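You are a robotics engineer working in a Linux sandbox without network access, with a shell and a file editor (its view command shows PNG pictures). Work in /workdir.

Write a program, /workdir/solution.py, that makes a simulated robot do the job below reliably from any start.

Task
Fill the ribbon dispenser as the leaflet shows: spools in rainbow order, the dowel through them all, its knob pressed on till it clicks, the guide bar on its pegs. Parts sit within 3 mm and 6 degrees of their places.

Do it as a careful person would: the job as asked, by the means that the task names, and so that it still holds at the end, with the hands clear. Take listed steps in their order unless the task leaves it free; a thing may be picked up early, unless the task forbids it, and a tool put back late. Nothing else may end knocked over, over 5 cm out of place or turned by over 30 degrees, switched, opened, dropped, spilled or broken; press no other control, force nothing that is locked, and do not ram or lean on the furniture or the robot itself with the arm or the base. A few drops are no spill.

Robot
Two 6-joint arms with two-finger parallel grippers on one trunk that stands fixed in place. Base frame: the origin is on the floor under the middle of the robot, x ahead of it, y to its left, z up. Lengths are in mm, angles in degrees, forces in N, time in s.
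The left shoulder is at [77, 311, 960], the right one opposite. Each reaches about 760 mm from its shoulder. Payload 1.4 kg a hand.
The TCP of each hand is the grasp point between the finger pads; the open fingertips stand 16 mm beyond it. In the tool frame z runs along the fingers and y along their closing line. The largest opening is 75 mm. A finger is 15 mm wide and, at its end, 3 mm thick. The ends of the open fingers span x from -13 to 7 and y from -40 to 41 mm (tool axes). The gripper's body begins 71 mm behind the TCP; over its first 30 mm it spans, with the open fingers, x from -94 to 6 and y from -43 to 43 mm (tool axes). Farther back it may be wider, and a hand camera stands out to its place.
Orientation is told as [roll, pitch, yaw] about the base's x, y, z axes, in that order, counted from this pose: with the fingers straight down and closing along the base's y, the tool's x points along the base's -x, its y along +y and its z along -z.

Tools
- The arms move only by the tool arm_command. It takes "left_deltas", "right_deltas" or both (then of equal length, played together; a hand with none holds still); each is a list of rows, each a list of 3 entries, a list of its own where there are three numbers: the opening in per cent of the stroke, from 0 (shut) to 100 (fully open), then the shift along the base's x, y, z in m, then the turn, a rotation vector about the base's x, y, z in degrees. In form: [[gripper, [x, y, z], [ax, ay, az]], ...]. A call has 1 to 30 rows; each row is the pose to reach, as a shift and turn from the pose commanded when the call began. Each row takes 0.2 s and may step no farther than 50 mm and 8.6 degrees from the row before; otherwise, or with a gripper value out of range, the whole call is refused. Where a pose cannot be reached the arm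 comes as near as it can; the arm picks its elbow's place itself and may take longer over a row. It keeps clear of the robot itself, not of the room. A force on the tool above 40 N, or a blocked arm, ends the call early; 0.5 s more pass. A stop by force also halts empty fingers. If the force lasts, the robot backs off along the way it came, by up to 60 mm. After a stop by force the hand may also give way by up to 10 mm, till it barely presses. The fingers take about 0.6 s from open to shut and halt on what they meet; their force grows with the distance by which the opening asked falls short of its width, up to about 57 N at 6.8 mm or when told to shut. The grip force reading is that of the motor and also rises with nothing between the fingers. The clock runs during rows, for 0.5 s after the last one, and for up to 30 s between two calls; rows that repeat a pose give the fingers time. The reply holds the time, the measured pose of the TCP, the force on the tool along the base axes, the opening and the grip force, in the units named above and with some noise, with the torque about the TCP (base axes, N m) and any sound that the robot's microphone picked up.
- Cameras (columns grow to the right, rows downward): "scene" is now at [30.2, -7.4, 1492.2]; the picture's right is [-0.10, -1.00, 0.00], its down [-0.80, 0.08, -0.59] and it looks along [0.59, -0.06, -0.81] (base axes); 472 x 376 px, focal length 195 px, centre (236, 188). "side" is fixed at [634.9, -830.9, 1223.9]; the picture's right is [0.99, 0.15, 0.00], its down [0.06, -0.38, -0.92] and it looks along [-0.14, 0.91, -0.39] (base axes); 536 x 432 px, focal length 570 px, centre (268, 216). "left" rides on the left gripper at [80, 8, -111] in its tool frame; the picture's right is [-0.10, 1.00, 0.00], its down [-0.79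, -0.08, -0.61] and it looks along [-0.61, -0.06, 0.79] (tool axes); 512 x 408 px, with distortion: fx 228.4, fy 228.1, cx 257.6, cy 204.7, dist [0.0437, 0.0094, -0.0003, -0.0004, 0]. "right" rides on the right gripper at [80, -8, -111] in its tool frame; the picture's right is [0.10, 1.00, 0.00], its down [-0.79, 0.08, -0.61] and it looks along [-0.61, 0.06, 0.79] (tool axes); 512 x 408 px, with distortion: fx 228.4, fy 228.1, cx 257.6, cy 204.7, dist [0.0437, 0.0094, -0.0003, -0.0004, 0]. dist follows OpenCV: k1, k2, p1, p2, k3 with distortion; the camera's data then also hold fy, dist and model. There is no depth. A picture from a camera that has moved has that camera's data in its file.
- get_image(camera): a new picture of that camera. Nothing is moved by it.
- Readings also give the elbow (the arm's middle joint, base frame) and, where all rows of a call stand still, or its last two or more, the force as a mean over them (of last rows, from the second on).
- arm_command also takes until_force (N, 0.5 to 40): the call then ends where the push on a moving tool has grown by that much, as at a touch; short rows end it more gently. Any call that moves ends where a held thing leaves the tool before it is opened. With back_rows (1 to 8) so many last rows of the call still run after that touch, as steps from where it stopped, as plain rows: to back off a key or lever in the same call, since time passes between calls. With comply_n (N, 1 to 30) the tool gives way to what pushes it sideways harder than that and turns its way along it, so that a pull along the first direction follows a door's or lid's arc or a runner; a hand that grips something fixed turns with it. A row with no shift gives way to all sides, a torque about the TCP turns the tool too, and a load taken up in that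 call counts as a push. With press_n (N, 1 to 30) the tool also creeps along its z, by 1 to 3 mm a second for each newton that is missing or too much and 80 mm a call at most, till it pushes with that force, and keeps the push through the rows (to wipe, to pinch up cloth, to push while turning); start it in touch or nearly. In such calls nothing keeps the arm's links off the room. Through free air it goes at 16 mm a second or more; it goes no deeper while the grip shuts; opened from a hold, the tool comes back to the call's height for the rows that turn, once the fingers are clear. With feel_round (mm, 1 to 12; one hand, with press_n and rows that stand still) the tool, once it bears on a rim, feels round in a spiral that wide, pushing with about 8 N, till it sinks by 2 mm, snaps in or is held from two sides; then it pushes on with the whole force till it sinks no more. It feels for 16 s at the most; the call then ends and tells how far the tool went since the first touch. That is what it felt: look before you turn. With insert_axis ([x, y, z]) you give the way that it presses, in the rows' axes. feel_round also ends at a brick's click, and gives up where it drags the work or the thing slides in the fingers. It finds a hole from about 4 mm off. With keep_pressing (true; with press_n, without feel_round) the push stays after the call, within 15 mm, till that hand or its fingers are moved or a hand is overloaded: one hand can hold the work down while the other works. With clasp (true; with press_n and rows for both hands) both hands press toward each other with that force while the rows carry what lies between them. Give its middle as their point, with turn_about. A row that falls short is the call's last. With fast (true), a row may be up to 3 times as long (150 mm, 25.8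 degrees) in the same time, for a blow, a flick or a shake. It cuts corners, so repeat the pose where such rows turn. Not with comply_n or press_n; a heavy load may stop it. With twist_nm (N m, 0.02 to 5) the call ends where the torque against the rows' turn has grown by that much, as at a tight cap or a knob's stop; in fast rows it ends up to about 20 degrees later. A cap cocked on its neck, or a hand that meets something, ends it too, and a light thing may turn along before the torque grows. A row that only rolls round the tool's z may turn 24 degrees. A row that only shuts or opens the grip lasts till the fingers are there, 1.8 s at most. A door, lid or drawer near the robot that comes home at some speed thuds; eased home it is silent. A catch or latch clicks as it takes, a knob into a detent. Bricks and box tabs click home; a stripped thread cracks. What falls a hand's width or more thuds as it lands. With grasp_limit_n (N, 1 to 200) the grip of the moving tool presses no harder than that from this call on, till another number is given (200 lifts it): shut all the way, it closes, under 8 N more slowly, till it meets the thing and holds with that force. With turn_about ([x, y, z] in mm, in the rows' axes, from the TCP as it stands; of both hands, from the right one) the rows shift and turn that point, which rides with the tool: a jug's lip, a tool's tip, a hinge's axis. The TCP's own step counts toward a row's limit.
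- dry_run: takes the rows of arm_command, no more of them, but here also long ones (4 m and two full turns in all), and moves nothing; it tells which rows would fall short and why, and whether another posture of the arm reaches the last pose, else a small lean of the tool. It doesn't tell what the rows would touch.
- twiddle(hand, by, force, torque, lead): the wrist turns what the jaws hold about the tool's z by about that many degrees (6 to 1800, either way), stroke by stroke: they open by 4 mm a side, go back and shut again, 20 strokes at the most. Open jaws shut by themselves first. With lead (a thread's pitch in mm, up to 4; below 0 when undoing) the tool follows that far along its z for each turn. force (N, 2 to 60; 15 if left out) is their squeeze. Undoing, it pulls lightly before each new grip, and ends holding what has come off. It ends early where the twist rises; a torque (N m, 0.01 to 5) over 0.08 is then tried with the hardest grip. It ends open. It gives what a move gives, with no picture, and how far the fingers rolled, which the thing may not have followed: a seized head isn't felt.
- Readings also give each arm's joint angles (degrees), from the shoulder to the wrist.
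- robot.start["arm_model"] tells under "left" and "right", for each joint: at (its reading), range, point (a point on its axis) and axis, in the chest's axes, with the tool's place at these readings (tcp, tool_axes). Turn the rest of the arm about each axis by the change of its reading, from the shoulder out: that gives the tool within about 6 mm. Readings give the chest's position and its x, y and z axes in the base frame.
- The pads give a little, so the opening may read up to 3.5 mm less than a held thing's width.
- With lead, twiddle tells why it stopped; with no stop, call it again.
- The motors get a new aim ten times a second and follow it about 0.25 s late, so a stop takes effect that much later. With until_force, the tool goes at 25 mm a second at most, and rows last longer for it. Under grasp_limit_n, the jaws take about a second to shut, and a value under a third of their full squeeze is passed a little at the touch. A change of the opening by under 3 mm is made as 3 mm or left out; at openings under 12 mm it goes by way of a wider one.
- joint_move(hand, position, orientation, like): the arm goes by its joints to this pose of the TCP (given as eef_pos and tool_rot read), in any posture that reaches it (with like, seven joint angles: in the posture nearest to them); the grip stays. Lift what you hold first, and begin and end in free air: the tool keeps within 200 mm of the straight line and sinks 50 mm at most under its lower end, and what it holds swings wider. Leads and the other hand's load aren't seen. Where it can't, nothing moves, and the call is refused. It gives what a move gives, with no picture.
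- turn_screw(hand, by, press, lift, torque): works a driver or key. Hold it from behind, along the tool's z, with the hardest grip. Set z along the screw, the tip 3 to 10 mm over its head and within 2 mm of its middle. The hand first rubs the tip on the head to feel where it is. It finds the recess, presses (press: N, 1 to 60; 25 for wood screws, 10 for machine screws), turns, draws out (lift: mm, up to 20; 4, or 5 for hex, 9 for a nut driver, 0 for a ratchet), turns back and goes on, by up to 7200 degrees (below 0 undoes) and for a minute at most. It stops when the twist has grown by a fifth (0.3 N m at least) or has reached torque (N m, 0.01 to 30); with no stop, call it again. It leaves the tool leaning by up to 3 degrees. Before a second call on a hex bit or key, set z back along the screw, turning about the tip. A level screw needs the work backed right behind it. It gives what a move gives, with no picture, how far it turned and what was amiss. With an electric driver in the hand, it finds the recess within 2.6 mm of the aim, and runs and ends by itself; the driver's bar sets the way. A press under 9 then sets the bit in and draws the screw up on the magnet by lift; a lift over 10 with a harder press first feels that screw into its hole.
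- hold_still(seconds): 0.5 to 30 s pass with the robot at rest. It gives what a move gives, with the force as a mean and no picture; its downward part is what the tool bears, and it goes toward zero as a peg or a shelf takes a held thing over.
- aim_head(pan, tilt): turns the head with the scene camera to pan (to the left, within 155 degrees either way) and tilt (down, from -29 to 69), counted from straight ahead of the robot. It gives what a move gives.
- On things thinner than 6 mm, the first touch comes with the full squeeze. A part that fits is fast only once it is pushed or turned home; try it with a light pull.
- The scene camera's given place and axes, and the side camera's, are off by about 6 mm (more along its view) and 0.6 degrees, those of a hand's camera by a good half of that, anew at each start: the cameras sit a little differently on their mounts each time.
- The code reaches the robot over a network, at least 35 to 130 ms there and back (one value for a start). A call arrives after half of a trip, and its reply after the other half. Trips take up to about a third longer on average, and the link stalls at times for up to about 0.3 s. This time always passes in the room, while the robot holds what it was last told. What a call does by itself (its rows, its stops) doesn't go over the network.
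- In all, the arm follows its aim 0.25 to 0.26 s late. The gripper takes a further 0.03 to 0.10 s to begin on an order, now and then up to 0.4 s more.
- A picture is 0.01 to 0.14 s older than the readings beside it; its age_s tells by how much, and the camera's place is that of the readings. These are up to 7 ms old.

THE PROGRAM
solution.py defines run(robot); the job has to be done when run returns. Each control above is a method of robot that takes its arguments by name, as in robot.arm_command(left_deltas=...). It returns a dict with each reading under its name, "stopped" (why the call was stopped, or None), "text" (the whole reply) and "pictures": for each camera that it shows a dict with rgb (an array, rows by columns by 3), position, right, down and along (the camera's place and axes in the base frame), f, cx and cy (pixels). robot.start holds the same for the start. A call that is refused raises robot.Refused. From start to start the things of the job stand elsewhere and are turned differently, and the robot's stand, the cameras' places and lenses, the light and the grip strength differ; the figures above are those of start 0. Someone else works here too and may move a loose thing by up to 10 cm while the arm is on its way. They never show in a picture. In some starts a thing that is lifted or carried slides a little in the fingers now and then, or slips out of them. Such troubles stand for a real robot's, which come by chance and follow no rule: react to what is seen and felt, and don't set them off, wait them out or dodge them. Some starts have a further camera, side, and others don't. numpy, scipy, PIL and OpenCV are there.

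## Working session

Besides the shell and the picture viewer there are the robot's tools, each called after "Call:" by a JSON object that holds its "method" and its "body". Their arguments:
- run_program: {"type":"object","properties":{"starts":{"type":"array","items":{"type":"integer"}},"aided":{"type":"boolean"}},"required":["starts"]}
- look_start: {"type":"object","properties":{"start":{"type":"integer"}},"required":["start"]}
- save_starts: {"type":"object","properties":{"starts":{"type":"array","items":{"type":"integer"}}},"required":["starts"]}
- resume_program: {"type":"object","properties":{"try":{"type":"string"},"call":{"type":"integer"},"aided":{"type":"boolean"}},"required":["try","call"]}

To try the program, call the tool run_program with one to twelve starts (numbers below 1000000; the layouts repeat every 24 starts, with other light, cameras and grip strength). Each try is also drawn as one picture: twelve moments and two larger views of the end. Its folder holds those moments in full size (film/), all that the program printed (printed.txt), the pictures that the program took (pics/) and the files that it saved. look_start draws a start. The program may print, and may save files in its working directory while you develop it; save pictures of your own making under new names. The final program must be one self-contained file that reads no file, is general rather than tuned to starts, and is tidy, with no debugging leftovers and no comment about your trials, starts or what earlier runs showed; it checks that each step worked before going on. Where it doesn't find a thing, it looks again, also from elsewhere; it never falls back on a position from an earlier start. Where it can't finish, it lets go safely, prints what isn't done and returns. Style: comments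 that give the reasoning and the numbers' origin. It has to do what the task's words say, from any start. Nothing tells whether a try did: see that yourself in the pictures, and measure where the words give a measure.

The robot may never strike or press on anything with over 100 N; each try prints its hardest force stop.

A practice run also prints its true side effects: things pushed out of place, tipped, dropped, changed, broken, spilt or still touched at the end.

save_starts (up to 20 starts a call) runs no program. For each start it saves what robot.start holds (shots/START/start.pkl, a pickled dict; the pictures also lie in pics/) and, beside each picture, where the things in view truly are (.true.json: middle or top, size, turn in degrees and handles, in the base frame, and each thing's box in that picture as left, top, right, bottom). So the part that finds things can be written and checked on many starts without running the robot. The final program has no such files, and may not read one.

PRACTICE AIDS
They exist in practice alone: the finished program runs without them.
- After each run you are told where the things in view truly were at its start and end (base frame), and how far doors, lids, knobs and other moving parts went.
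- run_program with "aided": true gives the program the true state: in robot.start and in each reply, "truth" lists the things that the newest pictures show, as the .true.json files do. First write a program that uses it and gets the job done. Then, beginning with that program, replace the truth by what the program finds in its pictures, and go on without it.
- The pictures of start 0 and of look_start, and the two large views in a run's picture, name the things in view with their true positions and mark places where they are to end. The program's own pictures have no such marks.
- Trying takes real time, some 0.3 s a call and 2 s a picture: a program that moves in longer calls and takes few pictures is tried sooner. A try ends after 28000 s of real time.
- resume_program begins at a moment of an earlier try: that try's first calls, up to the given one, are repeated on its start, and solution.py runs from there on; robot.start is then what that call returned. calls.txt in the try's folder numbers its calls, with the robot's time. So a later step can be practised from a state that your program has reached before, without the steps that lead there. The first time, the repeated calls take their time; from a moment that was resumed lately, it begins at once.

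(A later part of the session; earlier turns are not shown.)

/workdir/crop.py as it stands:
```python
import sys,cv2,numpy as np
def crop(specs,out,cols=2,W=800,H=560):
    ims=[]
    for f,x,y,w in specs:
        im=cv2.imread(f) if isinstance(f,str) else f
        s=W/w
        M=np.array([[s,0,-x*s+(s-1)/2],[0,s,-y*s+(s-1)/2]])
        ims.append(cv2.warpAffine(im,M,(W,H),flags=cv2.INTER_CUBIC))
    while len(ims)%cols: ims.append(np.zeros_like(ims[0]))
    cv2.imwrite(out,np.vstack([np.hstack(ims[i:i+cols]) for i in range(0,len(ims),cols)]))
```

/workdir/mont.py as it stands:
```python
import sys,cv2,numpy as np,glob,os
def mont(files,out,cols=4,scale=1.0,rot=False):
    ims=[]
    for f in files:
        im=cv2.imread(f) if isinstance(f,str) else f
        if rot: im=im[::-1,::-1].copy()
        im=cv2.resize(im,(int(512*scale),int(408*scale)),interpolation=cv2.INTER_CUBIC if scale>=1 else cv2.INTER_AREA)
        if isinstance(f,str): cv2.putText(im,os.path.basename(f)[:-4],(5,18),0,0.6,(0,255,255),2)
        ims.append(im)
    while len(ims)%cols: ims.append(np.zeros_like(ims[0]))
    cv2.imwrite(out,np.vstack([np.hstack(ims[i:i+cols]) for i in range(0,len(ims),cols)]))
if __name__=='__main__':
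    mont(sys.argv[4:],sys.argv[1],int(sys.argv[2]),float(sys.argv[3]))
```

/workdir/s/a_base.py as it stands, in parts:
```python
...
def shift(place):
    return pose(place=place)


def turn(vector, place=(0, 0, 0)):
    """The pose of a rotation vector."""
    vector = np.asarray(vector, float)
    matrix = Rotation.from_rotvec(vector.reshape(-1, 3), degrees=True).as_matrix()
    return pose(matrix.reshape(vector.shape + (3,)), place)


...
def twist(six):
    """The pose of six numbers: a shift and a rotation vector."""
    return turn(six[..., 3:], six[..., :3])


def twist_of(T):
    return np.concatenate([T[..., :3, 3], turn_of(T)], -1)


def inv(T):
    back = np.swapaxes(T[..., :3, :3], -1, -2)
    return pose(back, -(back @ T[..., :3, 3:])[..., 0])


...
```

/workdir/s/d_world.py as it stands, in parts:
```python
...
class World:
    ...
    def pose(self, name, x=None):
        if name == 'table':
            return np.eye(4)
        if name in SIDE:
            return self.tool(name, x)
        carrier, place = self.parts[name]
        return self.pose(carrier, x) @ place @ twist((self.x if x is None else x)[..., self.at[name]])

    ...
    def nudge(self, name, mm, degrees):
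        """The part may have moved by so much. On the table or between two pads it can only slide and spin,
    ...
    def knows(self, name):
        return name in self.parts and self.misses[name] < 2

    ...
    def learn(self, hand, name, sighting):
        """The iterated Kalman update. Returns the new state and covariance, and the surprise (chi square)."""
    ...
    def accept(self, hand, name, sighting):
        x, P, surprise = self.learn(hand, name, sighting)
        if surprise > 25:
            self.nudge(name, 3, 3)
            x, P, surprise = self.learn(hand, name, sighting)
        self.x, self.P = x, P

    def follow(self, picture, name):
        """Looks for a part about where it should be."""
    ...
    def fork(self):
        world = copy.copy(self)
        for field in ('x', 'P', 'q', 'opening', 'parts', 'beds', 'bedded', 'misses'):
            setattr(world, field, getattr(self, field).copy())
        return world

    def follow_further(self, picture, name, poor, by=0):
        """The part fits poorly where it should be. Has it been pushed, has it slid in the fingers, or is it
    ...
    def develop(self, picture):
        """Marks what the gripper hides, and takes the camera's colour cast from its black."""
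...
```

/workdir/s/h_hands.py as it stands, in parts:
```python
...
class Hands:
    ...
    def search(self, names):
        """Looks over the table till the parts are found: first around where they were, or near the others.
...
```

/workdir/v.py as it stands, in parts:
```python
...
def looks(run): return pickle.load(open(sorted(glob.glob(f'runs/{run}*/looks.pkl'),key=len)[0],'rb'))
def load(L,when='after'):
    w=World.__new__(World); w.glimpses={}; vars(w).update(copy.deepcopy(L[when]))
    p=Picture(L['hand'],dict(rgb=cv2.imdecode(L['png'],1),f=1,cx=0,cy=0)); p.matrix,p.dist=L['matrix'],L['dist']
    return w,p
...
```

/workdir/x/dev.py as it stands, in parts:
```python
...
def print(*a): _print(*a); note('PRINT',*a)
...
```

```bash
cd /workdir; cat pl.py v.py lg.sh x/dev.py x/all3.py; ./lg.sh 027_start139 1 45 200
```

```text
from v import *
def state(run,tag='dowel'):
    st=pickle.load(open(f'runs/{run}/cp_{tag}.pkl','rb')); w=World.__new__(World); w.glimpses={}; vars(w).update(st['world']); room=Room.__new__(Room); vars(room).update(st['room'],world=w); return w,room,Planner(room)
_state=state
def state(run,tag='dowel'):
    w,room,P=_state(run,tag)
    if not hasattr(room,'stood'):
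        first=looks(run)[0]['before']; w0=World.__new__(World); vars(w0).update(first); room=Room(w0); room.world=w
        room.stood=list(w.beds.items()); room.update(); P=Planner(room)
    return w,room,P
"""v.py run look,look,... [cols] [scale] : overlays of the logged looks"""
from core import *
def looks(run): return pickle.load(open(sorted(glob.glob(f'runs/{run}*/looks.pkl'),key=len)[0],'rb'))
def load(L,when='after'):
    w=World.__new__(World); w.glimpses={}; vars(w).update(copy.deepcopy(L[when]))
    p=Picture(L['hand'],dict(rgb=cv2.imdecode(L['png'],1),f=1,cx=0,cy=0)); p.matrix,p.dist=L['matrix'],L['dist']
    return w,p
def overlay(L,S=2,when='after'):
    w,p=load(L,when); w.develop(p); return draw(w,p,S,False)
if __name__=='__main__':
    LL=looks(sys.argv[1]); ims=[]
    for k in sys.argv[2].split(','):
        raw=k.endswith('r'); k=int(k.rstrip('r'))
        im=cv2.resize(cv2.imdecode(LL[k]['png'],1)[...,::-1],None,fx=2,fy=2,interpolation=cv2.INTER_CUBIC) if raw else overlay(LL[k])
        if len(sys.argv)>5:
            x,y,s=map(int,sys.argv[5].split(',')); im=cv2.resize(im[2*y:2*y+int(1.6*s),2*x:2*x+2*s],(1024,816),interpolation=cv2.INTER_CUBIC)
        im=np.ascontiguousarray(im); cv2.putText(im,str(k),(8,36),0,1.2,(0,255,255),2); ims.append(im)
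    mont(ims,'pics/g.png',int(sys.argv[3]) if len(sys.argv)>3 else 2,float(sys.argv[4]) if len(sys.argv)>4 else 1.5)
#!/bin/bash
# lg.sh RUN from to [width] : the log's lines of those calls
awk -v a=$2 -v b=$3 '$1+0>=a && $1+0<=b && $2 ~ /s$/' runs/$1/log.txt | grep -av "hardest press of base, trunk or arm so far: [0-9]* N'\]$" | grep -av "search \|viewpoint" | sed -E 's/ +/ /g; s/ \([0-9.]+s\)//; s/\[ /[/g; s/(red|ora|yel|gre|blu|pur) [0-9.]+\/[0-9]+( ![0-9]+)?,? ?//g' | cut -c1-${4:-170}
import pickle,time,traceback,os,zlib,base64
np.set_printoptions(precision=2,suppress=True,linewidth=190)
NAMES={'dispenser cradle':'cradle','guide bar':'bar','end knob':'knob','spool dowel':'dowel',**{c+' satin spool':c for c in RAINBOW}}
class Logged:
    def __init__(s,robot):
        s.r=robot; s.start=robot.start; s.Refused=robot.Refused; s.log=[]; s.n=0; s.clock=0; s.truth={}
    def __getattr__(s,n):
        def f(**kw):
            r=getattr(s.r,n)(**kw); s.n+=1; s.clock=r.get('clock',s.clock)
            s.truth.update({NAMES[t['name']]:t for t in r.get('truth',[]) if t['name'] in NAMES})
            s.log.append((s.n,n,kw,{k:v for k,v in r.items() if k!='pictures'})); 
            odd=[l for l in r['text'].split('\n') if l.strip() and not l.startswith(('clock','left','right','chest','head pan'))]
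            odd=[l for l in odd if not l.startswith('stops so far')]+[l for l in r['text'].split('\n') if 'out of reach' in l]
            if n=='arm_command' and odd: note('  REPLY',odd)
            return r
        return f
LOG=[]; LOOKS=[]; STATE={}; T0=time.time()
def note(*a):
    R=STATE['robot']; LOG.append('%3d %5.0fs '%(R.n,R.clock)+' '.join(str(x) for x in a))
def world_state(w): return copy.deepcopy({k:v for k,v in vars(w).items()})
def job_state():
    job=STATE.get('job')
    return copy.deepcopy({'rig':{k:getattr(job.rig,k) for k in('aim','guesses','grip')},'job':{k:v for k,v in vars(job).items() if k not in('world','rig','room','planner')}}) if job else {}
def checkpoint(job,tag):
    st={'world':world_state(job.world),'room':{k:v for k,v in vars(job.room).items() if k!='world'},'rig':{k:v for k,v in vars(job.rig).items() if k not in('world','robot','pictures','reply')},
        'job':{k:v for k,v in vars(job).items() if k not in('world','rig','room','planner')},'n':STATE['robot'].n}
    pickle.dump(st,open(f'cp_{tag}.pkl','wb')); note('CHECKPOINT',tag)
def restore(robot,st):
    job=Job.__new__(Job); w=World.__new__(World); vars(w).update(st['world'])
    job.world=w; job.rig=Rig.__new__(Rig); job.rig.guesses=dict.fromkeys(SIDE,np.inf); vars(job.rig).update(st['rig'],world=w,robot=robot,pictures={},reply=robot.start)
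    job.room=Room.__new__(Room); job.room.stood=list(w.beds.items()); vars(job.room).update(st['room'],world=w); job.planner=Planner(job.room); vars(job).update(st['job']); robot.n=st['n']
    return job
_study=World.study; _accept=World.accept; ACC=[]
def accept(w,hand,name,s):
    ACC.append('%s %.2f/%d%s'%(name[:3],s.share,s.count,'' if (k:=w.learn(hand,name,s)[2])<15 else ' !%.0f'%k)); _accept(w,hand,name,s)
def study(w,p,wanted=()):
    ACC.clear(); raw=p.rgb.astype(np.uint8); t=time.time(); before=world_state(w); seen=_study(w,p,wanted)
    note('look#%d'%len(LOOKS),p.hand[0],wanted or '',', '.join(ACC),*['MISS '+n for n in wanted if n not in seen],*['m:%s%d'%(n,k) for n,k in w.misses.items() if k],'(%.1fs)'%(time.time()-t))
    LOOKS.append(dict(hand=p.hand,png=cv2.imencode('.png',raw)[1],matrix=p.matrix,dist=p.dist,before=before,after=world_state(w),wanted=wanted,truth=dict(STATE['robot'].truth),n=STATE['robot'].n,**job_state())); return seen
World.study=study; World.accept=accept
def traced(cls,name,after=None):
    f=getattr(cls,name)
    def g(s,*a,**k):
        if not after: note(name,*[x for x in a if isinstance(x,(str,int,float,list))])
        r=f(s,*a,**k)
        if after: note(name,*after(s,r,*a,**k))
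        return r
    setattr(cls,name,g)
Rig.force=lambda s,hand: np.array(s.reply.get(hand+'_mean force',s.reply[hand+'_wrist_force']))
def terr(w,hand,T):
    e=twist_of(inv(T)@w.tool(hand)); return [hand[0],'err',(T[:3,:3]@e[:3]).round(1),'%.1f°'%norm(e[3:])]
for n in 'search inspect approach close_on let_go fetch park set_down slide_cradle grip_dowel squeeze'.split(): traced(Job,n)
traced(Job,'slide',lambda s,r,hand,T,*a,**k: terr(s.world,hand,T)+['F',s.rig.force(hand)])
traced(Rig,'shake',lambda s,r,hand,q,*a,**k: [hand[0],'dq',(s.world.q[hand]-q).round(2),(tool_at(hand,s.world.q[hand])-tool_at(hand,q))[:3,3].round(1)])
traced(Rig,'set_grip',lambda s,r,hand,o,**k: [hand[0],o,'->',r])
traced(Job,'seat_for',lambda s,r,hand,*a: [name:=s.world.load(hand),'held',twist_of(s.world.between(hand,name))[:3].round(1),'axis',s.world.between(hand,name)[:3,0].round(2),'seat',r[:3,3].round(0)])
_print=print
def print(*a): _print(*a); note('PRINT',*a)
def run(robot):
    robot=Logged(robot); STATE['robot']=robot; job=None
    try:
        job=restore(robot,pickle.loads(zlib.decompress(base64.b85decode(RESUME)))) if RESUME else Job(robot)
        STATE['job']=job; experiment(job,robot)
    except Exception: print(traceback.format_exc())
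    finally:
        if job: checkpoint(job,'end')
        open('log.txt','w').write('\n'.join(LOG)+'\n'); pickle.dump(LOOKS,open('looks.pkl','wb')); pickle.dump(robot.log,open('log.pkl','wb')); pickle.dump(MOVES,open('moves.pkl','wb'))
        _print('real %.0fs, %d looks, %d calls'%(time.time()-T0,len(LOOKS),robot.n))
MOVES=[]; _command=Rig.command
def command(s,aims,ways,**k):
    r=_command(s,aims,ways,**k); w=s.world
    for h in ways:
        MOVES.append(dict(n=STATE['robot'].n,hand=h,cmd=joints_at(h,aims[h][-1]),rows=len(aims[h]),way=ways[h],q=w.q[h].copy(),load=w.load(h),held=w.between(h,w.load(h)) if w.load(h) else None,path=joints_at(h,aims[h])))
    return r
Rig.command=command
def loadstate(s,hand):
    w=s.world; n=w.load(hand); D=w.between('cradle',n); t=STATE['robot'].truth; out=[n,'at',(apply(D,DOWEL_TIP*X*(n=='dowel'))-HOMES[n][:3,3]+206*X*(n=='dowel')).round(1)]
    if n in t and 'cradle' in t:
        C=turn(t['cradle']['yaw']*Z,[*t['cradle']['centre'][:2],740]); out+=['TRUE',(apply(inv(C),t[n]['centre'])-HOMES[n][:3,3]+(98*X if n=='dowel' else 0)).round(1)]
    return out
traced(Job,'knob_out',lambda s,r,hand: ['%.1f'%r,*loadstate(s,hand)])
traced(Job,'hook',lambda s,r,hand,*a,**k: [hand[0],*loadstate(s,hand)])
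traced(Job,'hang_bar',lambda s,r,hand,*a,**k: [hand[0],*loadstate(s,hand)])
traced(Job,'work_in',lambda s,r,hand,*a,**k: [hand[0],*loadstate(s,hand)])
traced(Job,'rub',lambda s,r,hand,T,p,push,stroke,asides: [hand[0],'stroke',stroke.round(1),asides,*loadstate(s,hand)])
def fitstate(job,r,eye,name,point,*a):
    w=job.world; D=w.between('cradle',name); t=STATE['robot'].truth; out=[name,'out %.1f'%(D[0,3]-HOMES[name][0,3]),'org',(D[:3,3]-HOMES[name][:3,3])[1:].round(1),'tip',(apply(D,point)-HOMES[name][:3,3])[1:].round(1),'sd',np.sqrt(np.diag(job.doubt_in_cradle(name,point))).round(2),'cradle',w.pose('cradle')[:2,3].round(1)]
    if name in t and 'cradle' in t:
        C=turn(t['cradle']['yaw']*Z,[*t['cradle']['centre'][:2],740]); out+=['TRUE',(apply(inv(C),t[name]['centre'])-HOMES[name][:3,3]+(98*X if name=='dowel' else 0)).round(1)]
    return out
traced(Job,'watch',fitstate)
traced(Job,'viewpoint',lambda s,r,hand,pts,*a,**k: [hand[0],'worth %.2f'%r[1],'moves %.0f'%norm(r[0]-s.world.q[hand]),'eye',(apply(s.world.tool(hand,q=r[0]),LENS[hand][:3,3])-np.vstack(pts).mean(0))@s.world.pose('cradle')[:3,:3] if 'cradle' in s.world.parts else ''])
def experiment(job,robot):
    w=job.world
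    try:
        if not RESUME: job.begin()
        if w.carrier('dowel')=='table' and not os.environ.get('DONE'): job.fill(); checkpoint(job,'spools')
        job.close()
    except Failed as why: print(why)
    finally: job.retire()
    job.report()
_fit=Job.fit
def fit(s,n):
    was=s.in_place(n); _fit(s,n)
    if not was and n not in RAINBOW: checkpoint(s,n); print(n,np.round(s.off_home(n),1),'at %.0fs'%STATE['robot'].clock)
Job.fit=fit
 2 17s look#2 l cra 0.89/193, dow 0.88/90
 2 17s fetch red
 2 17s park right
 3 32s close_on left red 54 0
 3 32s approach left red
 5 35s look#3 l ('red',) dow 0.60/99
 6 38s slide l err [0.5 -0.4 0.1] 0.4° F [-1. 1.6 0.1]
 7 38s look#4 l ('red',) dow 0.79/62
 8 41s slide l err [-0.7 0.5 -0.2] 0.2° F [-0.6 0.2 -0.7]
 9 43s set_grip l 0 -> 52.5
 10 45s seat_for red held [-5.6 -0. 7. ] axis [0.87 0. -0.5 ] seat [-70. 11. 37.]
 10 45s approach left cradle
 13 53s look#5 l ('cradle',) cra 0.55/222 !55, bar 0.97/96, kno 0.96/27
 13 53s seat_for red held [-6. 0. 8.9] axis [0.84 0. -0.54] seat [-70. 11. 37.]
 14 57s slide l err [-0.8 0.7 0.7] 0.1° F [0.3 0.1 -1. ]
 15 59s slide l err [-0. 1. 0.8] 0.2° F [-2.6 0.8 1. ]
 16 59s look#6 l ('cradle', 'red') bar 0.91/46 MISS cradle
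 17 62s slide l err [-1.3 -0.6 -2.1] 0.5° F [1.3 -0.3 0. ]
 18 64s slide l err [0.3 0.8 0.4] 0.3° F [0.2 -0.9 -0.3]
 18 64s let_go left 59.5
 19 65s set_grip l 59.5 -> 59.3
 21 68s look#7 l ('red',) bar 0.91/78, kno 0.92/24
 21 68s fetch orange
 21 68s park right
 21 68s close_on left orange 54 0
 21 68s approach left orange
 23 77s look#8 l ('orange',) 
 24 80s slide l err [-1.9 0.8 -0.9] 0.4° F [-0.4 -0.3 0. ]
 25 80s look#9 l ('orange',) 
 26 82s slide l err [-1. 0.6 -0.1] 0.2° F [0. -0.7 0.5]
 27 84s set_grip l 0 -> 52.8
 28 86s seat_for orange held [-1.3 0. 6.4] axis [-0.94 0. 0.34] seat [-42. 11. 37.]
 28 86s approach left cradle
 31 94s look#10 l ('cradle',) cra 0.59/173, bar 0.79/145, dow 0.80/15
 31 94s seat_for orange held [-0.5 0. 5.4] axis [-0.94 0. 0.34] seat [-42. 11. 37.]
 32 98s slide l err [0. 0.8 -0.5] 0.2° F [-0.4 0.3 0.4]
 33 100s slide l err [0. 0.3 0.1] 0.3° F [1.5 -0.4 -0.1]
 34 100s look#11 l ('cradle', 'orange') bar 0.78/125 MISS cradle
 35 105s slide l err [-0.3 -0.8 -0.9] 0.2° F [1. 0.2 0.8]
 36 107s slide l err [1.7 0.7 1.2] 0.1° F [-0.5 -0.3 0.7]
 36 107s let_go left 59.8
 37 108s set_grip l 59.8 -> 59.8
 39 111s look#12 l ('orange',) bar 0.76/158 m:cradle1
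 39 111s inspect cradle
 41 117s look#13 l ('cradle',) bar 0.96/101, dow 0.92/75 MISS cradle m:cradle1
 43 125s look#14 l ('cradle',) bar 0.86/181, dow 0.76/49 MISS cradle m:cradle2
 45 132s look#15 l ('cradle',) bar 0.77/113, kno 1.00/23 MISS cradle m:cradle2
```

```bash
cd /workdir; cat > /tmp/q.py <<'E'
import glob,re,collections
rows=[]
for f in sorted(glob.glob('runs/02[1-7]_start*/log.txt')):
    prev=[]
    for l in open(f,errors='ignore'):
        if 'look#' in l:
            m=re.search(r'cra ([\d.]+)/(\d+)( !\d+)?',l)
            w=re.search(r"look#(\d+) (\w) (\(.*?\)|\[.*?\])?",l)
            wanted=w.group(3) or ''
            if m: rows.append((float(m.group(1)),int(m.group(2)),m.group(3) or '',f.split('/')[1],w.group(1),wanted,prev[-1] if prev else ''))
            elif 'MISS cradle' in l: rows.append((0,0,'',f.split('/')[1],w.group(1),wanted,prev[-1] if prev else ''))
        else:
            t=l.split()
            if len(t)>2 and t[2] in('approach','inspect','slide','set_grip','let_go','viewpoint','search','knob_out','hook'): prev.append(' '.join(t[2:5]))
print(len(rows))
import numpy as np
s=np.array([r[0] for r in rows]); print(np.histogram(s,[-.1,.01,.55,.6,.65,.7,.75,.8,.9,1.01]))
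print('low share, count>=100')
for r in rows:
    if 0<r[0]<0.68 and r[1]>=100: print(r)
print('surprises')
for r in rows:
    if r[2] and int(r[2][2:])>25: print(r)
print('missed',collections.Counter((r[5],r[6].split()[0]) for r in rows if r[0]==0))
E
python3 - < /tmp/q.py | cut -c1-170
```

```text
5744
(array([ 150,   38,   92,  127,  191,  371,  545, 1839, 2391]), array([-0.1 ,  0.01,  0.55,  0.6 ,  0.65,  0.7 ,  0.75,  0.8 ,  0.9 ,
        1.01]))
low share, count>=100
(0.56, 133, '', '021_start55', '9', '', "search ['cradle', 'red',")
(0.61, 117, '', '021_start55', '90', "('cradle',)", 'hook l knob')
(0.62, 120, '', '021_start55', '91', "('cradle',)", 'set_grip l 32')
(0.67, 175, '', '021_start72', '53', "('cradle', 'dowel')", 'viewpoint l worth')
(0.58, 111, '', '021_start72', '73', "('knob',)", 'approach left knob')
(0.55, 124, '', '021_start80', '13', "('orange',)", 'viewpoint l worth')
(0.56, 134, '', '021_start80', '18', "('yellow',)", 'approach left yellow')
(0.57, 157, '', '021_start80', '29', "('blue',)", 'approach left blue')
(0.66, 110, '', '021_start80', '31', "('cradle',)", 'approach left cradle')
(0.54, 135, ' !24', '021_start80', '62', "('knob',)", 'approach left knob')
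(0.64, 114, '', '021_start80', '63', "('knob',)", 'slide l err')
(0.58, 118, '', '021_start85', '23', "('yellow',)", 'approach left yellow')
(0.63, 101, '', '021_start85', '32', "('green',)", 'set_grip r 59.4')
(0.66, 122, '', '021_start85', '36', "('cradle',)", 'approach left cradle')
(0.63, 199, '', '021_start89', '14', "('cradle', 'red')", 'slide l err')
(0.67, 218, '', '021_start89', '19', "('cradle', 'orange')", 'slide l err')
(0.67, 120, '', '021_start90', '38', "('green',)", 'viewpoint r worth')
(0.56, 101, '', '021_start90', '126', "('knob',)", 'viewpoint r worth')
(0.66, 223, '', '022_start100', '8', "('red',)", 'set_grip l 59.2')
(0.65, 114, '', '022_start100', '75', "('dowel',)", 'slide r err')
(0.58, 110, '', '022_start100', '76', "('cradle',)", 'set_grip r 0')
(0.53, 109, '', '022_start100', '80', "('cradle',)", 'hook l knob')
(0.54, 113, '', '022_start100', '81', "('cradle',)", 'set_grip l 32')
(0.66, 229, '', '022_start101', '3', '', "search ['cradle', 'red',")
(0.63, 227, '', '022_start101', '18', "('cradle', 'orange')", 'slide l err')
(0.67, 163, '', '022_start101', '23', "('cradle', 'yellow')", 'slide l err')
(0.54, 132, '', '022_start102', '80', "('knob',)", 'approach left knob')
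(0.67, 109, '', '022_start103', '69', "('knob',)", 'viewpoint r worth')
(0.55, 131, '', '022_start104', '13', "('orange',)", 'slide l err')
(0.65, 157, '', '022_start104', '18', "('yellow',)", 'approach left yellow')
(0.65, 145, '', '022_start104', '19', "('yellow',)", 'slide l err')
(0.58, 157, '', '022_start104', '29', "('blue',)", 'approach left blue')
(0.62, 108, '', '022_start104', '31', "('cradle',)", 'approach left cradle')
(0.64, 134, ' !24', '022_start104', '65', "('knob',)", 'approach left knob')
(0.56, 110, '', '022_start104', '66', "('knob',)", 'slide l err')
(0.67, 195, '', '022_start107', '16', "('cradle', 'orange')", 'slide l err')
(0.66, 117, '', '022_start107', '63', "('cradle', 'dowel')", 'viewpoint l worth')
(0.59, 103, '', '022_start109', '18', "('yellow',)", 'approach left yellow')
(0.56, 102, '', '022_start109', '27', "('green',)", 'set_grip r 59.8')
(0.63, 127, '', '022_start109', '31', "('cradle',)", 'approach left cradle')
(0.66, 228, '', '022_start111', '11', "('red',)", 'set_grip r 59.9')
(0.63, 186, '', '022_start111', '15', "('cradle', 'orange')", 'slide l err')
(0.65, 153, '', '022_start111', '24', "('cradle',)", 'approach left cradle')
(0.66, 116, '', '022_start111', '76', "('dowel',)", 'slide r err')
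(0.63, 125, '', '022_start111', '77', "('cradle',)", 'set_grip r 0')
(0.6, 127, ' !28', '022_start111', '81', "('cradle',)", 'hook l knob')
(0.64, 128, '', '022_start111', '82', "('cradle',)", 'set_grip l 32')
(0.61, 102, '', '024_start112', '87', "('cradle',)", 'set_grip r 0')
(0.61, 110, ' !34', '024_start112', '100', "('cradle',)", 'hook l knob')
(0.6, 100, '', '024_start112', '102', "('cradle',)", 'knob_out 3.1 knob')
(0.67, 128, '', '024_start114', '53', "('cradle', 'dowel')", 'viewpoint r worth')
(0.56, 134, '', '024_start115', '68', "('knob',)", 'approach left knob')
(0.55, 142, '', '024_start117', '22', "('cradle',)", 'approach left cradle')
(0.66, 140, '', '024_start117', '28', "('cradle',)", 'approach left cradle')
(0.53, 143, '', '024_start117', '51', "('cradle', 'dowel')", 'viewpoint l worth')
(0.58, 146, '', '024_start117', '53', "('cradle', 'dowel')", 'viewpoint l worth')
(0.58, 121, '', '024_start117', '67', "('knob',)", 'approach left knob')
(0.67, 176, '', '024_start119', '8', "('cradle', 'red')", 'slide l err')
(0.51, 109, '', '024_start119', '91', "('knob',)", 'approach left knob')
(0.66, 183, '', '024_start120', '0', '', '')
(0.62, 276, '', '024_start120', '2', '', "search ['cradle', 'red',")
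(0.59, 117, '', '024_start120', '18', "('yellow',)", 'slide l err')
(0.61, 161, '', '024_start120', '77', "('knob',)", 'approach left knob')
(0.63, 146, '', '024_start121', '0', '', '')
(0.62, 225, '', '024_start121', '12', "('cradle', 'orange')", 'slide l err')
(0.62, 100, '', '025_start113', '81', "('knob',)", 'approach left knob')
(0.53, 106, '', '025_start113', '82', "('knob',)", 'slide l err')
(0.56, 151, '', '025_start115', '72', "('knob',)", 'approach left knob')
(0.63, 146, '', '025_start121', '0', '', '')
(0.64, 192, '', '025_start122', '14', "('cradle', 'orange')", 'slide l err')
(0.66, 121, '', '025_start122', '45', "('green',)", "search ['green']")
(0.66, 167, ' !15', '025_start123', '17', "('cradle', 'orange')", 'slide l err')
(0.57, 154, '', '025_start123', '26', "('cradle',)", 'approach left cradle')
(0.66, 232, '', '025_start124', '4', '', "search ['cradle']")
(0.65, 223, '', '025_start124', '10', "('red',)", 'set_grip l 59.2')
(0.66, 205, '', '025_start124', '14', "('cradle', 'orange')", 'slide l err')
(0.58, 108, '', '025_start124', '101', "('bar',)", 'slide l err')
(0.65, 101, '', '025_start125', '61', "('knob',)", 'approach left knob')
(0.67, 164, '', '026_start123', '16', "('cradle', 'orange')", 'slide l err')
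(0.66, 128, '', '026_start123', '18', "('yellow',)", 'approach left yellow')
(0.65, 126, '', '026_start123', '25', "('cradle',)", 'approach left cradle')
(0.56, 105, '', '026_start123', '70', "('cradle',)", 'set_grip l 0')
(0.61, 118, '', '026_start126', '63', "('cradle', 'dowel')", 'viewpoint r worth')
(0.57, 148, '', '026_start126', '92', "('knob',)", 'approach left knob')
(0.57, 143, '', '026_start128', '10', "('orange',)", 'viewpoint l worth')
(0.59, 129, '', '026_start128', '11', "('orange',)", 'slide l err')
(0.6, 152, '', '026_start128', '16', "('yellow',)", 'approach left yellow')
(0.64, 154, '', '026_start128', '28', "('blue',)", 'approach left blue')
(0.52, 148, '', '026_start128', '29', "('blue',)", 'slide l err')
(0.66, 116, '', '026_start128', '30', "('cradle',)", 'approach left cradle')
(0.67, 133, '', '026_start130', '0', '', '')
(0.64, 118, '', '026_start130', '29', "('cradle',)", 'approach left cradle')
(0.58, 204, '', '026_start131', '3', '', "search ['cradle', 'red',")
(0.65, 210, '', '026_start131', '5', '', "search ['cradle', 'red',")
(0.6, 177, '', '026_start131', '7', '', "search ['cradle', 'red',")
(0.65, 214, '', '026_start131', '17', "('cradle', 'orange')", 'slide l err')
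(0.66, 205, '', '026_start132', '14', "('cradle', 'orange')", 'slide l err')
(0.65, 102, '', '026_start133', '20', "('yellow',)", 'slide l err')
(0.61, 194, '', '026_start135', '9', "('red',)", 'set_grip r 60.0')
(0.6, 142, '', '026_start135', '23', "('cradle',)", 'approach left cradle')
(0.6, 202, '', '026_start136', '2', '', "search ['cradle', 'red',")
(0.66, 196, '', '027_start126', '13', "('cradle', 'orange')", 'slide l err')
(0.51, 101, '', '027_start136', '14', "('yellow',)", 'approach left yellow')
(0.57, 100, '', '027_start137', '73', "('bar',)", 'set_grip l 0')
(0.66, 100, '', '027_start137', '81', "('knob',)", 'approach left knob')
(0.66, 183, '', '027_start138', '0', '', '')
(0.55, 185, '', '027_start138', '3', '', "search ['cradle', 'red',")
(0.65, 189, '', '027_start138', '8', "('cradle', 'red')", 'slide l err')
(0.55, 222, ' !55', '027_start139', '5', "('cradle',)", 'approach left cradle')
(0.59, 173, '', '027_start139', '10', "('cradle',)", 'approach left cradle')
(0.56, 286, '', '027_start139', '26', "('cradle',)", 'approach left cradle')
(0.61, 132, '', '027_start139', '28', "('yellow',)", 'slide l err')
(0.67, 146, '', '027_start139', '34', "('cradle',)", 'slide l err')
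(0.6, 149, '', '027_start141', '23', "('cradle',)", 'approach left cradle')
(0.65, 147, '', '027_start141', '29', "('cradle',)", 'approach left cradle')
(0.63, 102, '', '027_start142', '11', "('orange',)", 'viewpoint l worth')
(0.67, 101, '', '027_start142', '25', "('cradle', 'green')", 'slide r err')
(0.6, 121, '', '027_start144', '16', "('yellow',)", 'approach left yellow')
(0.62, 121, '', '027_start144', '17', "('yellow',)", 'slide l err')
(0.66, 216, '', '027_start144', '20', "('yellow',)", 'set_grip l 59.9')
(0.67, 180, '', '027_start145', '15', "('cradle', 'orange')", 'slide l err')
surprises
(0.84, 85, ' !41', '021_start55', '71', "('dowel',)", 'set_grip l 30.8')
(0.75, 102, ' !31', '021_start64', '92', "('knob',)", 'set_grip l 0')
(0.74, 72, ' !35', '021_start72', '75', "('cradle',)", 'approach left cradle')
(0.88, 170, ' !44', '021_start72', '77', "('cradle', 'knob')", 'viewpoint r worth')
(0.83, 132, ' !28', '021_start85', '77', "('cradle',)", 'approach left cradle')
(0.92, 192, ' !27', '021_start86', '45', "('cradle', 'dowel')", 'viewpoint l worth')
(0.81, 90, ' !29', '021_start89', '84', "('cradle',)", 'approach left cradle')
(0.86, 84, ' !34', '021_start89', '92', "('knob', 'cradle')", 'hook l knob')
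(0.8, 122, ' !37', '021_start90', '77', "('bar',)", 'set_grip l 0')
(0.81, 95, ' !27', '021_start92', '12', "('orange', 'blue')", "search ['cradle', 'red',")
(0.84, 57, ' !26', '022_start102', '55', "('cradle', 'dowel')", 'viewpoint r worth')
(0.95, 257, ' !26', '022_start103', '15', "('cradle',)", 'approach left cradle')
(0.87, 102, ' !29', '022_start106', '61', "('dowel',)", 'set_grip r 30.7')
(0.92, 199, ' !36', '022_start108', '46', "('cradle', 'dowel')", 'viewpoint l worth')
(0.95, 77, ' !67', '022_start108', '76', "('cradle', 'bar')", 'viewpoint r worth')
(0.96, 78, ' !93', '022_start108', '86', "('cradle', 'bar')", 'viewpoint r worth')
(0.84, 44, ' !56', '022_start108', '87', "('bar',)", 'slide l err')
(0.83, 115, ' !28', '022_start109', '77', "('knob', 'cradle')", 'hook l knob')
(0.6, 127, ' !28', '022_start111', '81', "('cradle',)", 'hook l knob')
(0.61, 110, ' !34', '024_start112', '100', "('cradle',)", 'hook l knob')
(0.95, 97, ' !65', '024_start112', '101', "('knob', 'cradle')", 'knob_out 3.1 knob')
(0.73, 122, ' !102', '024_start112', '104', "('dowel',)", 'set_grip r 30.7')
(0.76, 134, ' !30', '024_start115', '75', "('cradle',)", 'approach left cradle')
(0.94, 129, ' !26', '024_start116', '62', "('cradle',)", 'approach left cradle')
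(0.62, 98, ' !28', '024_start117', '68', "('knob',)", 'slide l err')
(0.97, 131, ' !37', '024_start119', '97', "('cradle', 'knob')", 'viewpoint r worth')
(0.92, 102, ' !37', '024_start119', '104', "('knob', 'cradle')", 'hook l knob')
(0.95, 105, ' !35', '025_start110', '71', "('knob', 'cradle')", 'hook l knob')
(1.0, 82, ' !37', '025_start110', '72', "('cradle',)", 'hook l knob')
(0.99, 74, ' !66', '025_start113', '73', "('bar',)", 'set_grip l 0')
(1.0, 96, ' !68', '025_start113', '74', "('bar',)", 'set_grip l 23.1')
(0.74, 113, ' !26', '025_start113', '94', "('knob', 'cradle')", 'hook l knob')
(0.64, 90, ' !30', '025_start114', '101', "('knob',)", 'approach left knob')
(0.82, 83, ' !28', '025_start114', '103', "('cradle',)", 'approach left cradle')
(0.81, 145, ' !37', '025_start115', '74', "('cradle',)", 'approach left cradle')
(0.94, 72, ' !36', '025_start115', '77', "('dowel',)", 'approach right dowel')
(0.81, 105, ' !28', '025_start115', '80', "('knob',)", 'set_grip r 0')
(1.0, 72, ' !29', '025_start115', '83', "('cradle',)", 'hook l knob')
(0.99, 78, ' !33', '025_start119', '94', "('cradle',)", 'hook l knob')
(0.97, 241, ' !28', '025_start121', '12', "('cradle',)", 'approach left cradle')
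(0.86, 166, ' !33', '025_start123', '16', "('cradle',)", 'approach left cradle')
(0.93, 143, ' !375', '025_start123', '38', "('cradle',)", 'slide r err')
(0.83, 89, ' !29', '025_start124', '82', "('cradle',)", 'approach left cradle')
(0.88, 282, ' !28', '025_start125', '8', "('cradle',)", 'viewpoint r worth')
(0.85, 46, ' !29', '025_start125', '79', "('cradle', 'bar')", 'viewpoint r worth')
(0.82, 168, ' !31', '026_start123', '15', "('cradle',)", 'approach left cradle')
(0.72, 75, ' !27', '026_start126', '94', "('cradle',)", 'approach left cradle')
(0.71, 136, ' !31', '026_start127', '67', "('cradle',)", 'approach left cradle')
(0.89, 160, ' !32', '026_start128', '24', "('cradle',)", 'approach right cradle')
(0.91, 109, ' !38', '026_start130', '60', "('dowel',)", 'set_grip r 30.6')
(0.83, 208, ' !26', '026_start131', '11', "('cradle',)", 'approach left cradle')
(0.9, 87, ' !28', '026_start133', '78', "('knob', 'cradle')", 'hook l knob')
(0.93, 87, ' !29', '026_start135', '70', "('cradle',)", 'approach left cradle')
(0.85, 68, ' !26', '026_start136', '94', "('knob', 'cradle')", 'hook l knob')
(0.99, 86, ' !42', '026_start136', '101', "('cradle',)", 'hook l knob')
(0.85, 71, ' !47', '026_start136', '103', "('dowel',)", 'set_grip r 30.7')
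(0.82, 160, ' !31', '026_start136', '104', "('cradle',)", 'approach left cradle')
(0.79, 174, ' !38', '027_start132', '67', "('cradle', 'knob')", 'viewpoint r worth')
(0.85, 184, ' !30', '027_start137', '98', "('cradle',)", 'approach left cradle')
(0.76, 125, ' !32', '027_start138', '67', "('bar',)", 'set_grip l 0')
(0.55, 222, ' !55', '027_start139', '5', "('cradle',)", 'approach left cradle')
missed Counter({("('cradle', 'dowel')", 'viewpoint'): 79, ("('cradle',)", 'set_grip'): 32, ("('cradle',)", 'approach'): 23, ("('cradle', 'bar')", 'viewpoint'): 4, ("('kno
```

```bash
cd /workdir; export OMP_NUM_THREADS=1; cat > /tmp/q.py <<'E'
from v import *
import time
def truth_off(L,T):
    t=L['truth']['cradle']; C=turn(t['yaw']*Z,[*t['centre'][:2],740]); d=twist_of(inv(C)@T); return d[[0,1,5]].round(1)
LL=looks('027_start139')
for k in (5,6,7,10,11,12,13,14,15):
    L=LL[k]; w,p=load(L,'before'); w.develop(p)
    s=w.follow(p,'cradle'); print(k,'before off',truth_off(L,w.pose('cradle')),'follow %.2f/%d'%(s.share,s.count))
    s2=w.follow_further(p,'cradle',s); print('   further %.2f/%d'%(s2.share,s2.count))
    if s2.count>=14 and s2.share>.5: w.accept(p.hand,'cradle',s2)
    out=[]
    for by in (-84,-56,-28,28,56,84):
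        f=w.fork(); c,pl=f.parts['cradle']; f.parts['cradle']=c,pl@shift(by*X); f.nudge('cradle',3,2); t=time.time(); q=f.follow(p,'cradle'); out.append('%d: %.2f/%d'%(by,q.share,q.count))
    print('   ',out,'%.2fs'%(time.time()-t))
E
python3 - < /tmp/q.py; cat core.py | head -30
```

```text
5 before off [ 34.7 -43.2  -0.7] follow 0.05/236
   further 0.55/222
    ['-84: 0.69/269', '-56: 0.92/274', '-28: 0.65/260', '28: 0.39/179', '56: 0.18/123', '84: 0.00/20'] 0.11s
6 before off [53.4 -7.5 -0.2] follow 0.47/221
   further 0.47/221
    ['-84: 0.57/165', '-56: 0.76/188', '-28: 0.57/217', '28: 0.38/199', '56: 0.22/187', '84: 0.02/66'] 0.21s
7 before off [54.3 -7.6 -0.2] follow 0.36/223
   further 0.36/223
    ['-84: 0.43/209', '-56: 0.78/213', '-28: 0.45/240', '28: 0.22/200', '56: 0.01/150', '84: 0.14/72'] 0.15s
10 before off [53.9 -8.7 -0.1] follow 0.59/173
   further 0.59/173
    ['-84: 0.50/280', '-56: 0.63/260', '-28: 0.54/204', '28: 0.44/127', '56: 0.36/85', '84: 0.54/74'] 0.19s
11 before off [55.5 -8.7 -0.3] follow 0.43/137
   further 0.43/137
    ['-84: 0.43/235', '-56: 0.48/209', '-28: 0.35/159', '28: 0.28/138', '56: 0.24/132', '84: 0.20/113'] 0.19s
12 before off [55.3 -8.9 -0.2] follow 0.26/235
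   further 0.26/235
    ['-84: 0.23/286', '-56: 0.44/269', '-28: 0.24/266', '28: 0.18/186', '56: 0.05/191', '84: 0.06/157'] 0.19s
13 before off [54.9 -9.4 -0.3] follow 0.36/334
   further 0.36/334
    ['-84: 0.28/237', '-56: 0.60/298', '-28: 0.33/326', '28: 0.23/312', '56: 0.15/302', '84: 0.11/260'] 0.18s
14 before off [54.9 -9.3 -0.2] follow 0.29/242
import sys,pickle,json,time,glob,os
for f in sorted(glob.glob('/workdir/s/[a-y]_*.py')): exec(compile(open(f).read(),f,'exec'))
np.set_printoptions(precision=2,suppress=True,linewidth=190)
from mont import mont
from crop import crop
def Tof(r,h): return pose(Rotation.from_euler('xyz', r[h + '_tool_rot'], degrees=True).as_matrix(), r[h + '_eef_pos'])@FINGERS_DOWN
def draw(w,p,S=2,blind=True):
    im=np.clip(p.rgb,0,255).astype(np.uint8)[...,::-1].copy()
    if blind:
        e=cv2.morphologyEx(p.blind,cv2.MORPH_GRADIENT,np.ones((2,2)))>0; im[e]=(255,0,255)
    im=cv2.resize(im,None,fx=S,fy=S,interpolation=cv2.INTER_CUBIC); cam=w.camera(p.hand); sc=w.scene()
    for n in filter(w.knows,w.parts):
        pts=w.probes(p,n,cam,sc)[0]
        if len(pts):
            for u in p.project(apply(inv(cam)@sc[n][1],pts)): cv2.circle(im,tuple(np.round((u*S+(S-1)/2)*8).astype(int)),7,(0,255,0),-1,cv2.LINE_AA,3)
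    return im
NAMES={'dispenser cradle':'cradle','guide bar':'bar','end knob':'knob','spool dowel':'dowel',**{c+' satin spool':c for c in RAINBOW}}
def middle(w,n):
    return apply(w.pose(n),{'cradle':[0,0,33.5],'dowel':[-98,0,0]}.get(n,[0,0,0]))
def pics(run):
    """yields (hand, data, readings{hand:q}, openings) for each picture of a log"""
    log=pickle.load(open(f'runs/{run}/log.pkl','rb')); last=log[0][2]
    truth={NAMES[t['name']]:t for _,_,r in log for t in r.get('truth',[]) if t['name'] in NAMES}
    out=[(h,last['pictures'][h],last) for h in SIDE]
    for n,kw,r in log:
        if 'left_eef_pos' in r: last=r
        if n=='get_image' and kw['camera'] in SIDE: out.append((kw['camera'],r['pictures'][kw['camera']],last))
    return out,truth
def feed(w,r):
    for h in SIDE:Traceback (most recent call last):
  File "<stdin>", line 9, in <module>
  File "/workdir/s/d_world.py", line 373, in follow_further
    sighting = world.follow(picture, name)
  File "/workdir/s/d_world.py", line 358, in follow
    place = self.match_colours(picture, name, place, covariance, self.scene())[0]
            ~~~~~~~~~~~~~~~~~~^^^^^^^^^^^^^^^^^^^^^^^^^^^^^^^^^^^^^^^^^^^^^^^^
  File "/workdir/s/d_world.py", line 302, in match_colours
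    camera = scene[name][1] @ inv(place)
             ~~~~~^^^^^^
KeyError: 'cradle'
```

```bash
cd /workdir; export OMP_NUM_THREADS=1; cat > /tmp/reg.py <<'E'
import sys; sys.path.insert(0,'/workdir')
from v import *
import re,time
def truth_off(L,T):
    t=L['truth']['cradle']; C=turn(t['yaw']*Z,[*t['centre'][:2],740]); d=twist_of(inv(C)@T); return d[[0,1,5]].round(1)
half=int(sys.argv[1]); out=[]
for f in sorted(glob.glob('runs/02[4-7]_start*/log.txt'))[half::2]:
    run=f.split('/')[1]; ks=[]
    for l in open(f,errors='ignore'):
        if 'look#' in l:
            m=re.search(r'cra ([\d.]+)/(\d+)',l); k=int(re.search(r'look#(\d+)',l).group(1))
            if m and float(m.group(1))<0.72 and int(m.group(2))>=50 or 'MISS cradle' in l: ks.append(k)
    LL=looks(run)
    for k in ks:
        L=LL[k]; w,p=load(L,'before')
        if not w.knows('cradle'): continue
        w.develop(p); s=w.follow(p,'cradle')
        if s.count<50: continue
        if s.share<.7 and 'cradle' in L['wanted']: s=w.follow_further(p,'cradle',s)
        if s.share<.3: continue
        at=w.at['cradle']; x=w.learn(p.hand,'cradle',s)[0]; res=[]
        for by in (-56,-28,28,56):
            g=w.fork(); c,pl=g.parts['cradle']; g.parts['cradle']=c,pl@twist(x[at])@shift(by*X)@inv(twist(w.x[at])); g.nudge('cradle',3,2); q=g.follow(p,'cradle'); res.append((q.share,q.count))
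        out.append((run,k,L['wanted'],s.share,s.count,res,truth_off(L,w.pose('cradle'))))
pickle.dump(out,open(f'/tmp/reg{half}.pkl','wb'))
E
time (python3 /tmp/reg.py 0 & python3 /tmp/reg.py 1; wait); cat > /tmp/q.py <<'E'
import pickle,glob,re,collections
R=sum((pickle.load(open(f'/tmp/reg{h}.pkl','rb')) for h in (0,1)),[]); print(len(R))
for run,k,wanted,s,c,res,off in R:
    b=max((r for r in res if r[1]>=14),default=(0,0))
    if b[0]>max(s+0.03,0.5): print(run,k,wanted,'%.2f/%d'%(s,c),['%.2f/%d'%r for r in res],off)
C=collections.Counter()
for f in sorted(glob.glob('runs/02[1-7]_start*/log.txt')):
    for l in open(f,errors='ignore'):
        m=re.search(r"look#\d+ \w (\('cradle', '(red|orange|yellow|green|blue|purple)'\))",l)
        if m: C['MISS cradle' in l, f.split('/')[1] if 'MISS cradle' in l else '']+=1
print(C)
E
python3 - < /tmp/q.py
```

```text
246
025_start124 101 ('bar',) 0.58/108 ['0.28/111', '0.63/111', '0.67/104', '0.38/84'] [ 6.5 -3.  -0.7]
026_start123 70 ('cradle',) 0.57/105 ['0.08/120', '0.61/104', '0.56/105', '0.17/80'] [ 1.9 -1.5  0.3]
027_start144 73 ('cradle',) 0.58/65 ['0.07/73', '0.65/66', '0.24/72', '0.01/68'] [-2.8 -8.   0.9]
024_start120 77 ('knob',) 0.62/158 ['0.16/178', '0.62/162', '0.65/155', '0.35/128'] [-2.5 -6.8  0.4]
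025_start112 97 ('bar',) 0.62/58 ['0.40/70', '0.43/69', '0.79/34', '0.26/62'] [11.2 -5.3 -1.4]
025_start123 26 ('cradle',) 0.57/154 ['0.20/185', '0.28/167', '0.63/156', '0.32/151'] [ 2.1 -0.6  0.5]
025_start125 61 ('knob',) 0.65/101 ['0.05/155', '0.44/115', '0.72/96', '0.14/72'] [ 5.2 -7.9 -0.1]
026_start132 26 ('blue',) 0.70/109 ['0.17/138', '0.26/120', '0.73/105', '0.28/97'] [ 6.6 -7.4 -0.9]
026_start132 117 ('cradle', 'bar') 0.48/84 ['0.35/75', '0.43/82', '0.55/71', '0.60/63'] [14.4 -4.4 -1.6]
026_start132 120 ('cradle', 'bar') 0.44/80 ['0.29/77', '0.37/79', '0.51/69', '0.55/65'] [14.5 -5.1 -1.2]
026_start136 2 () 0.59/203 ['0.55/176', '0.84/187', '0.57/203', '0.56/216'] [44.4  0.4 -5.2]
027_start137 104 ('bar',) 0.69/80 ['0.34/94', '0.33/98', '0.60/82', '0.79/43'] [24.  -5.3 -2.3]
027_start139 5 ('cradle',) 0.55/222 ['0.91/275', '0.66/259', '0.36/176', '0.05/95'] [ 34.7 -43.2  -0.7]
027_start139 6 ('cradle', 'red') 0.47/221 ['0.76/188', '0.57/218', '0.36/196', '0.13/162'] [53.4 -7.5 -0.2]
027_start139 10 ('cradle',) 0.59/173 ['0.64/261', '0.56/211', '0.49/118', '0.34/89'] [53.9 -8.7 -0.1]
027_start139 13 ('cradle',) 0.36/334 ['0.60/299', '0.36/330', '0.23/328', '0.14/294'] [54.9 -9.4 -0.3]
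027_start139 26 ('cradle',) 0.56/286 ['0.25/236', '0.32/274', '0.60/207', '0.74/159'] [-5.6 -7.4  0.5]
Counter({(False, ''): 426, (True, '027_start139'): 2})
real	3m14.819s
user	5m40.794s
sys	0m3.028s
```

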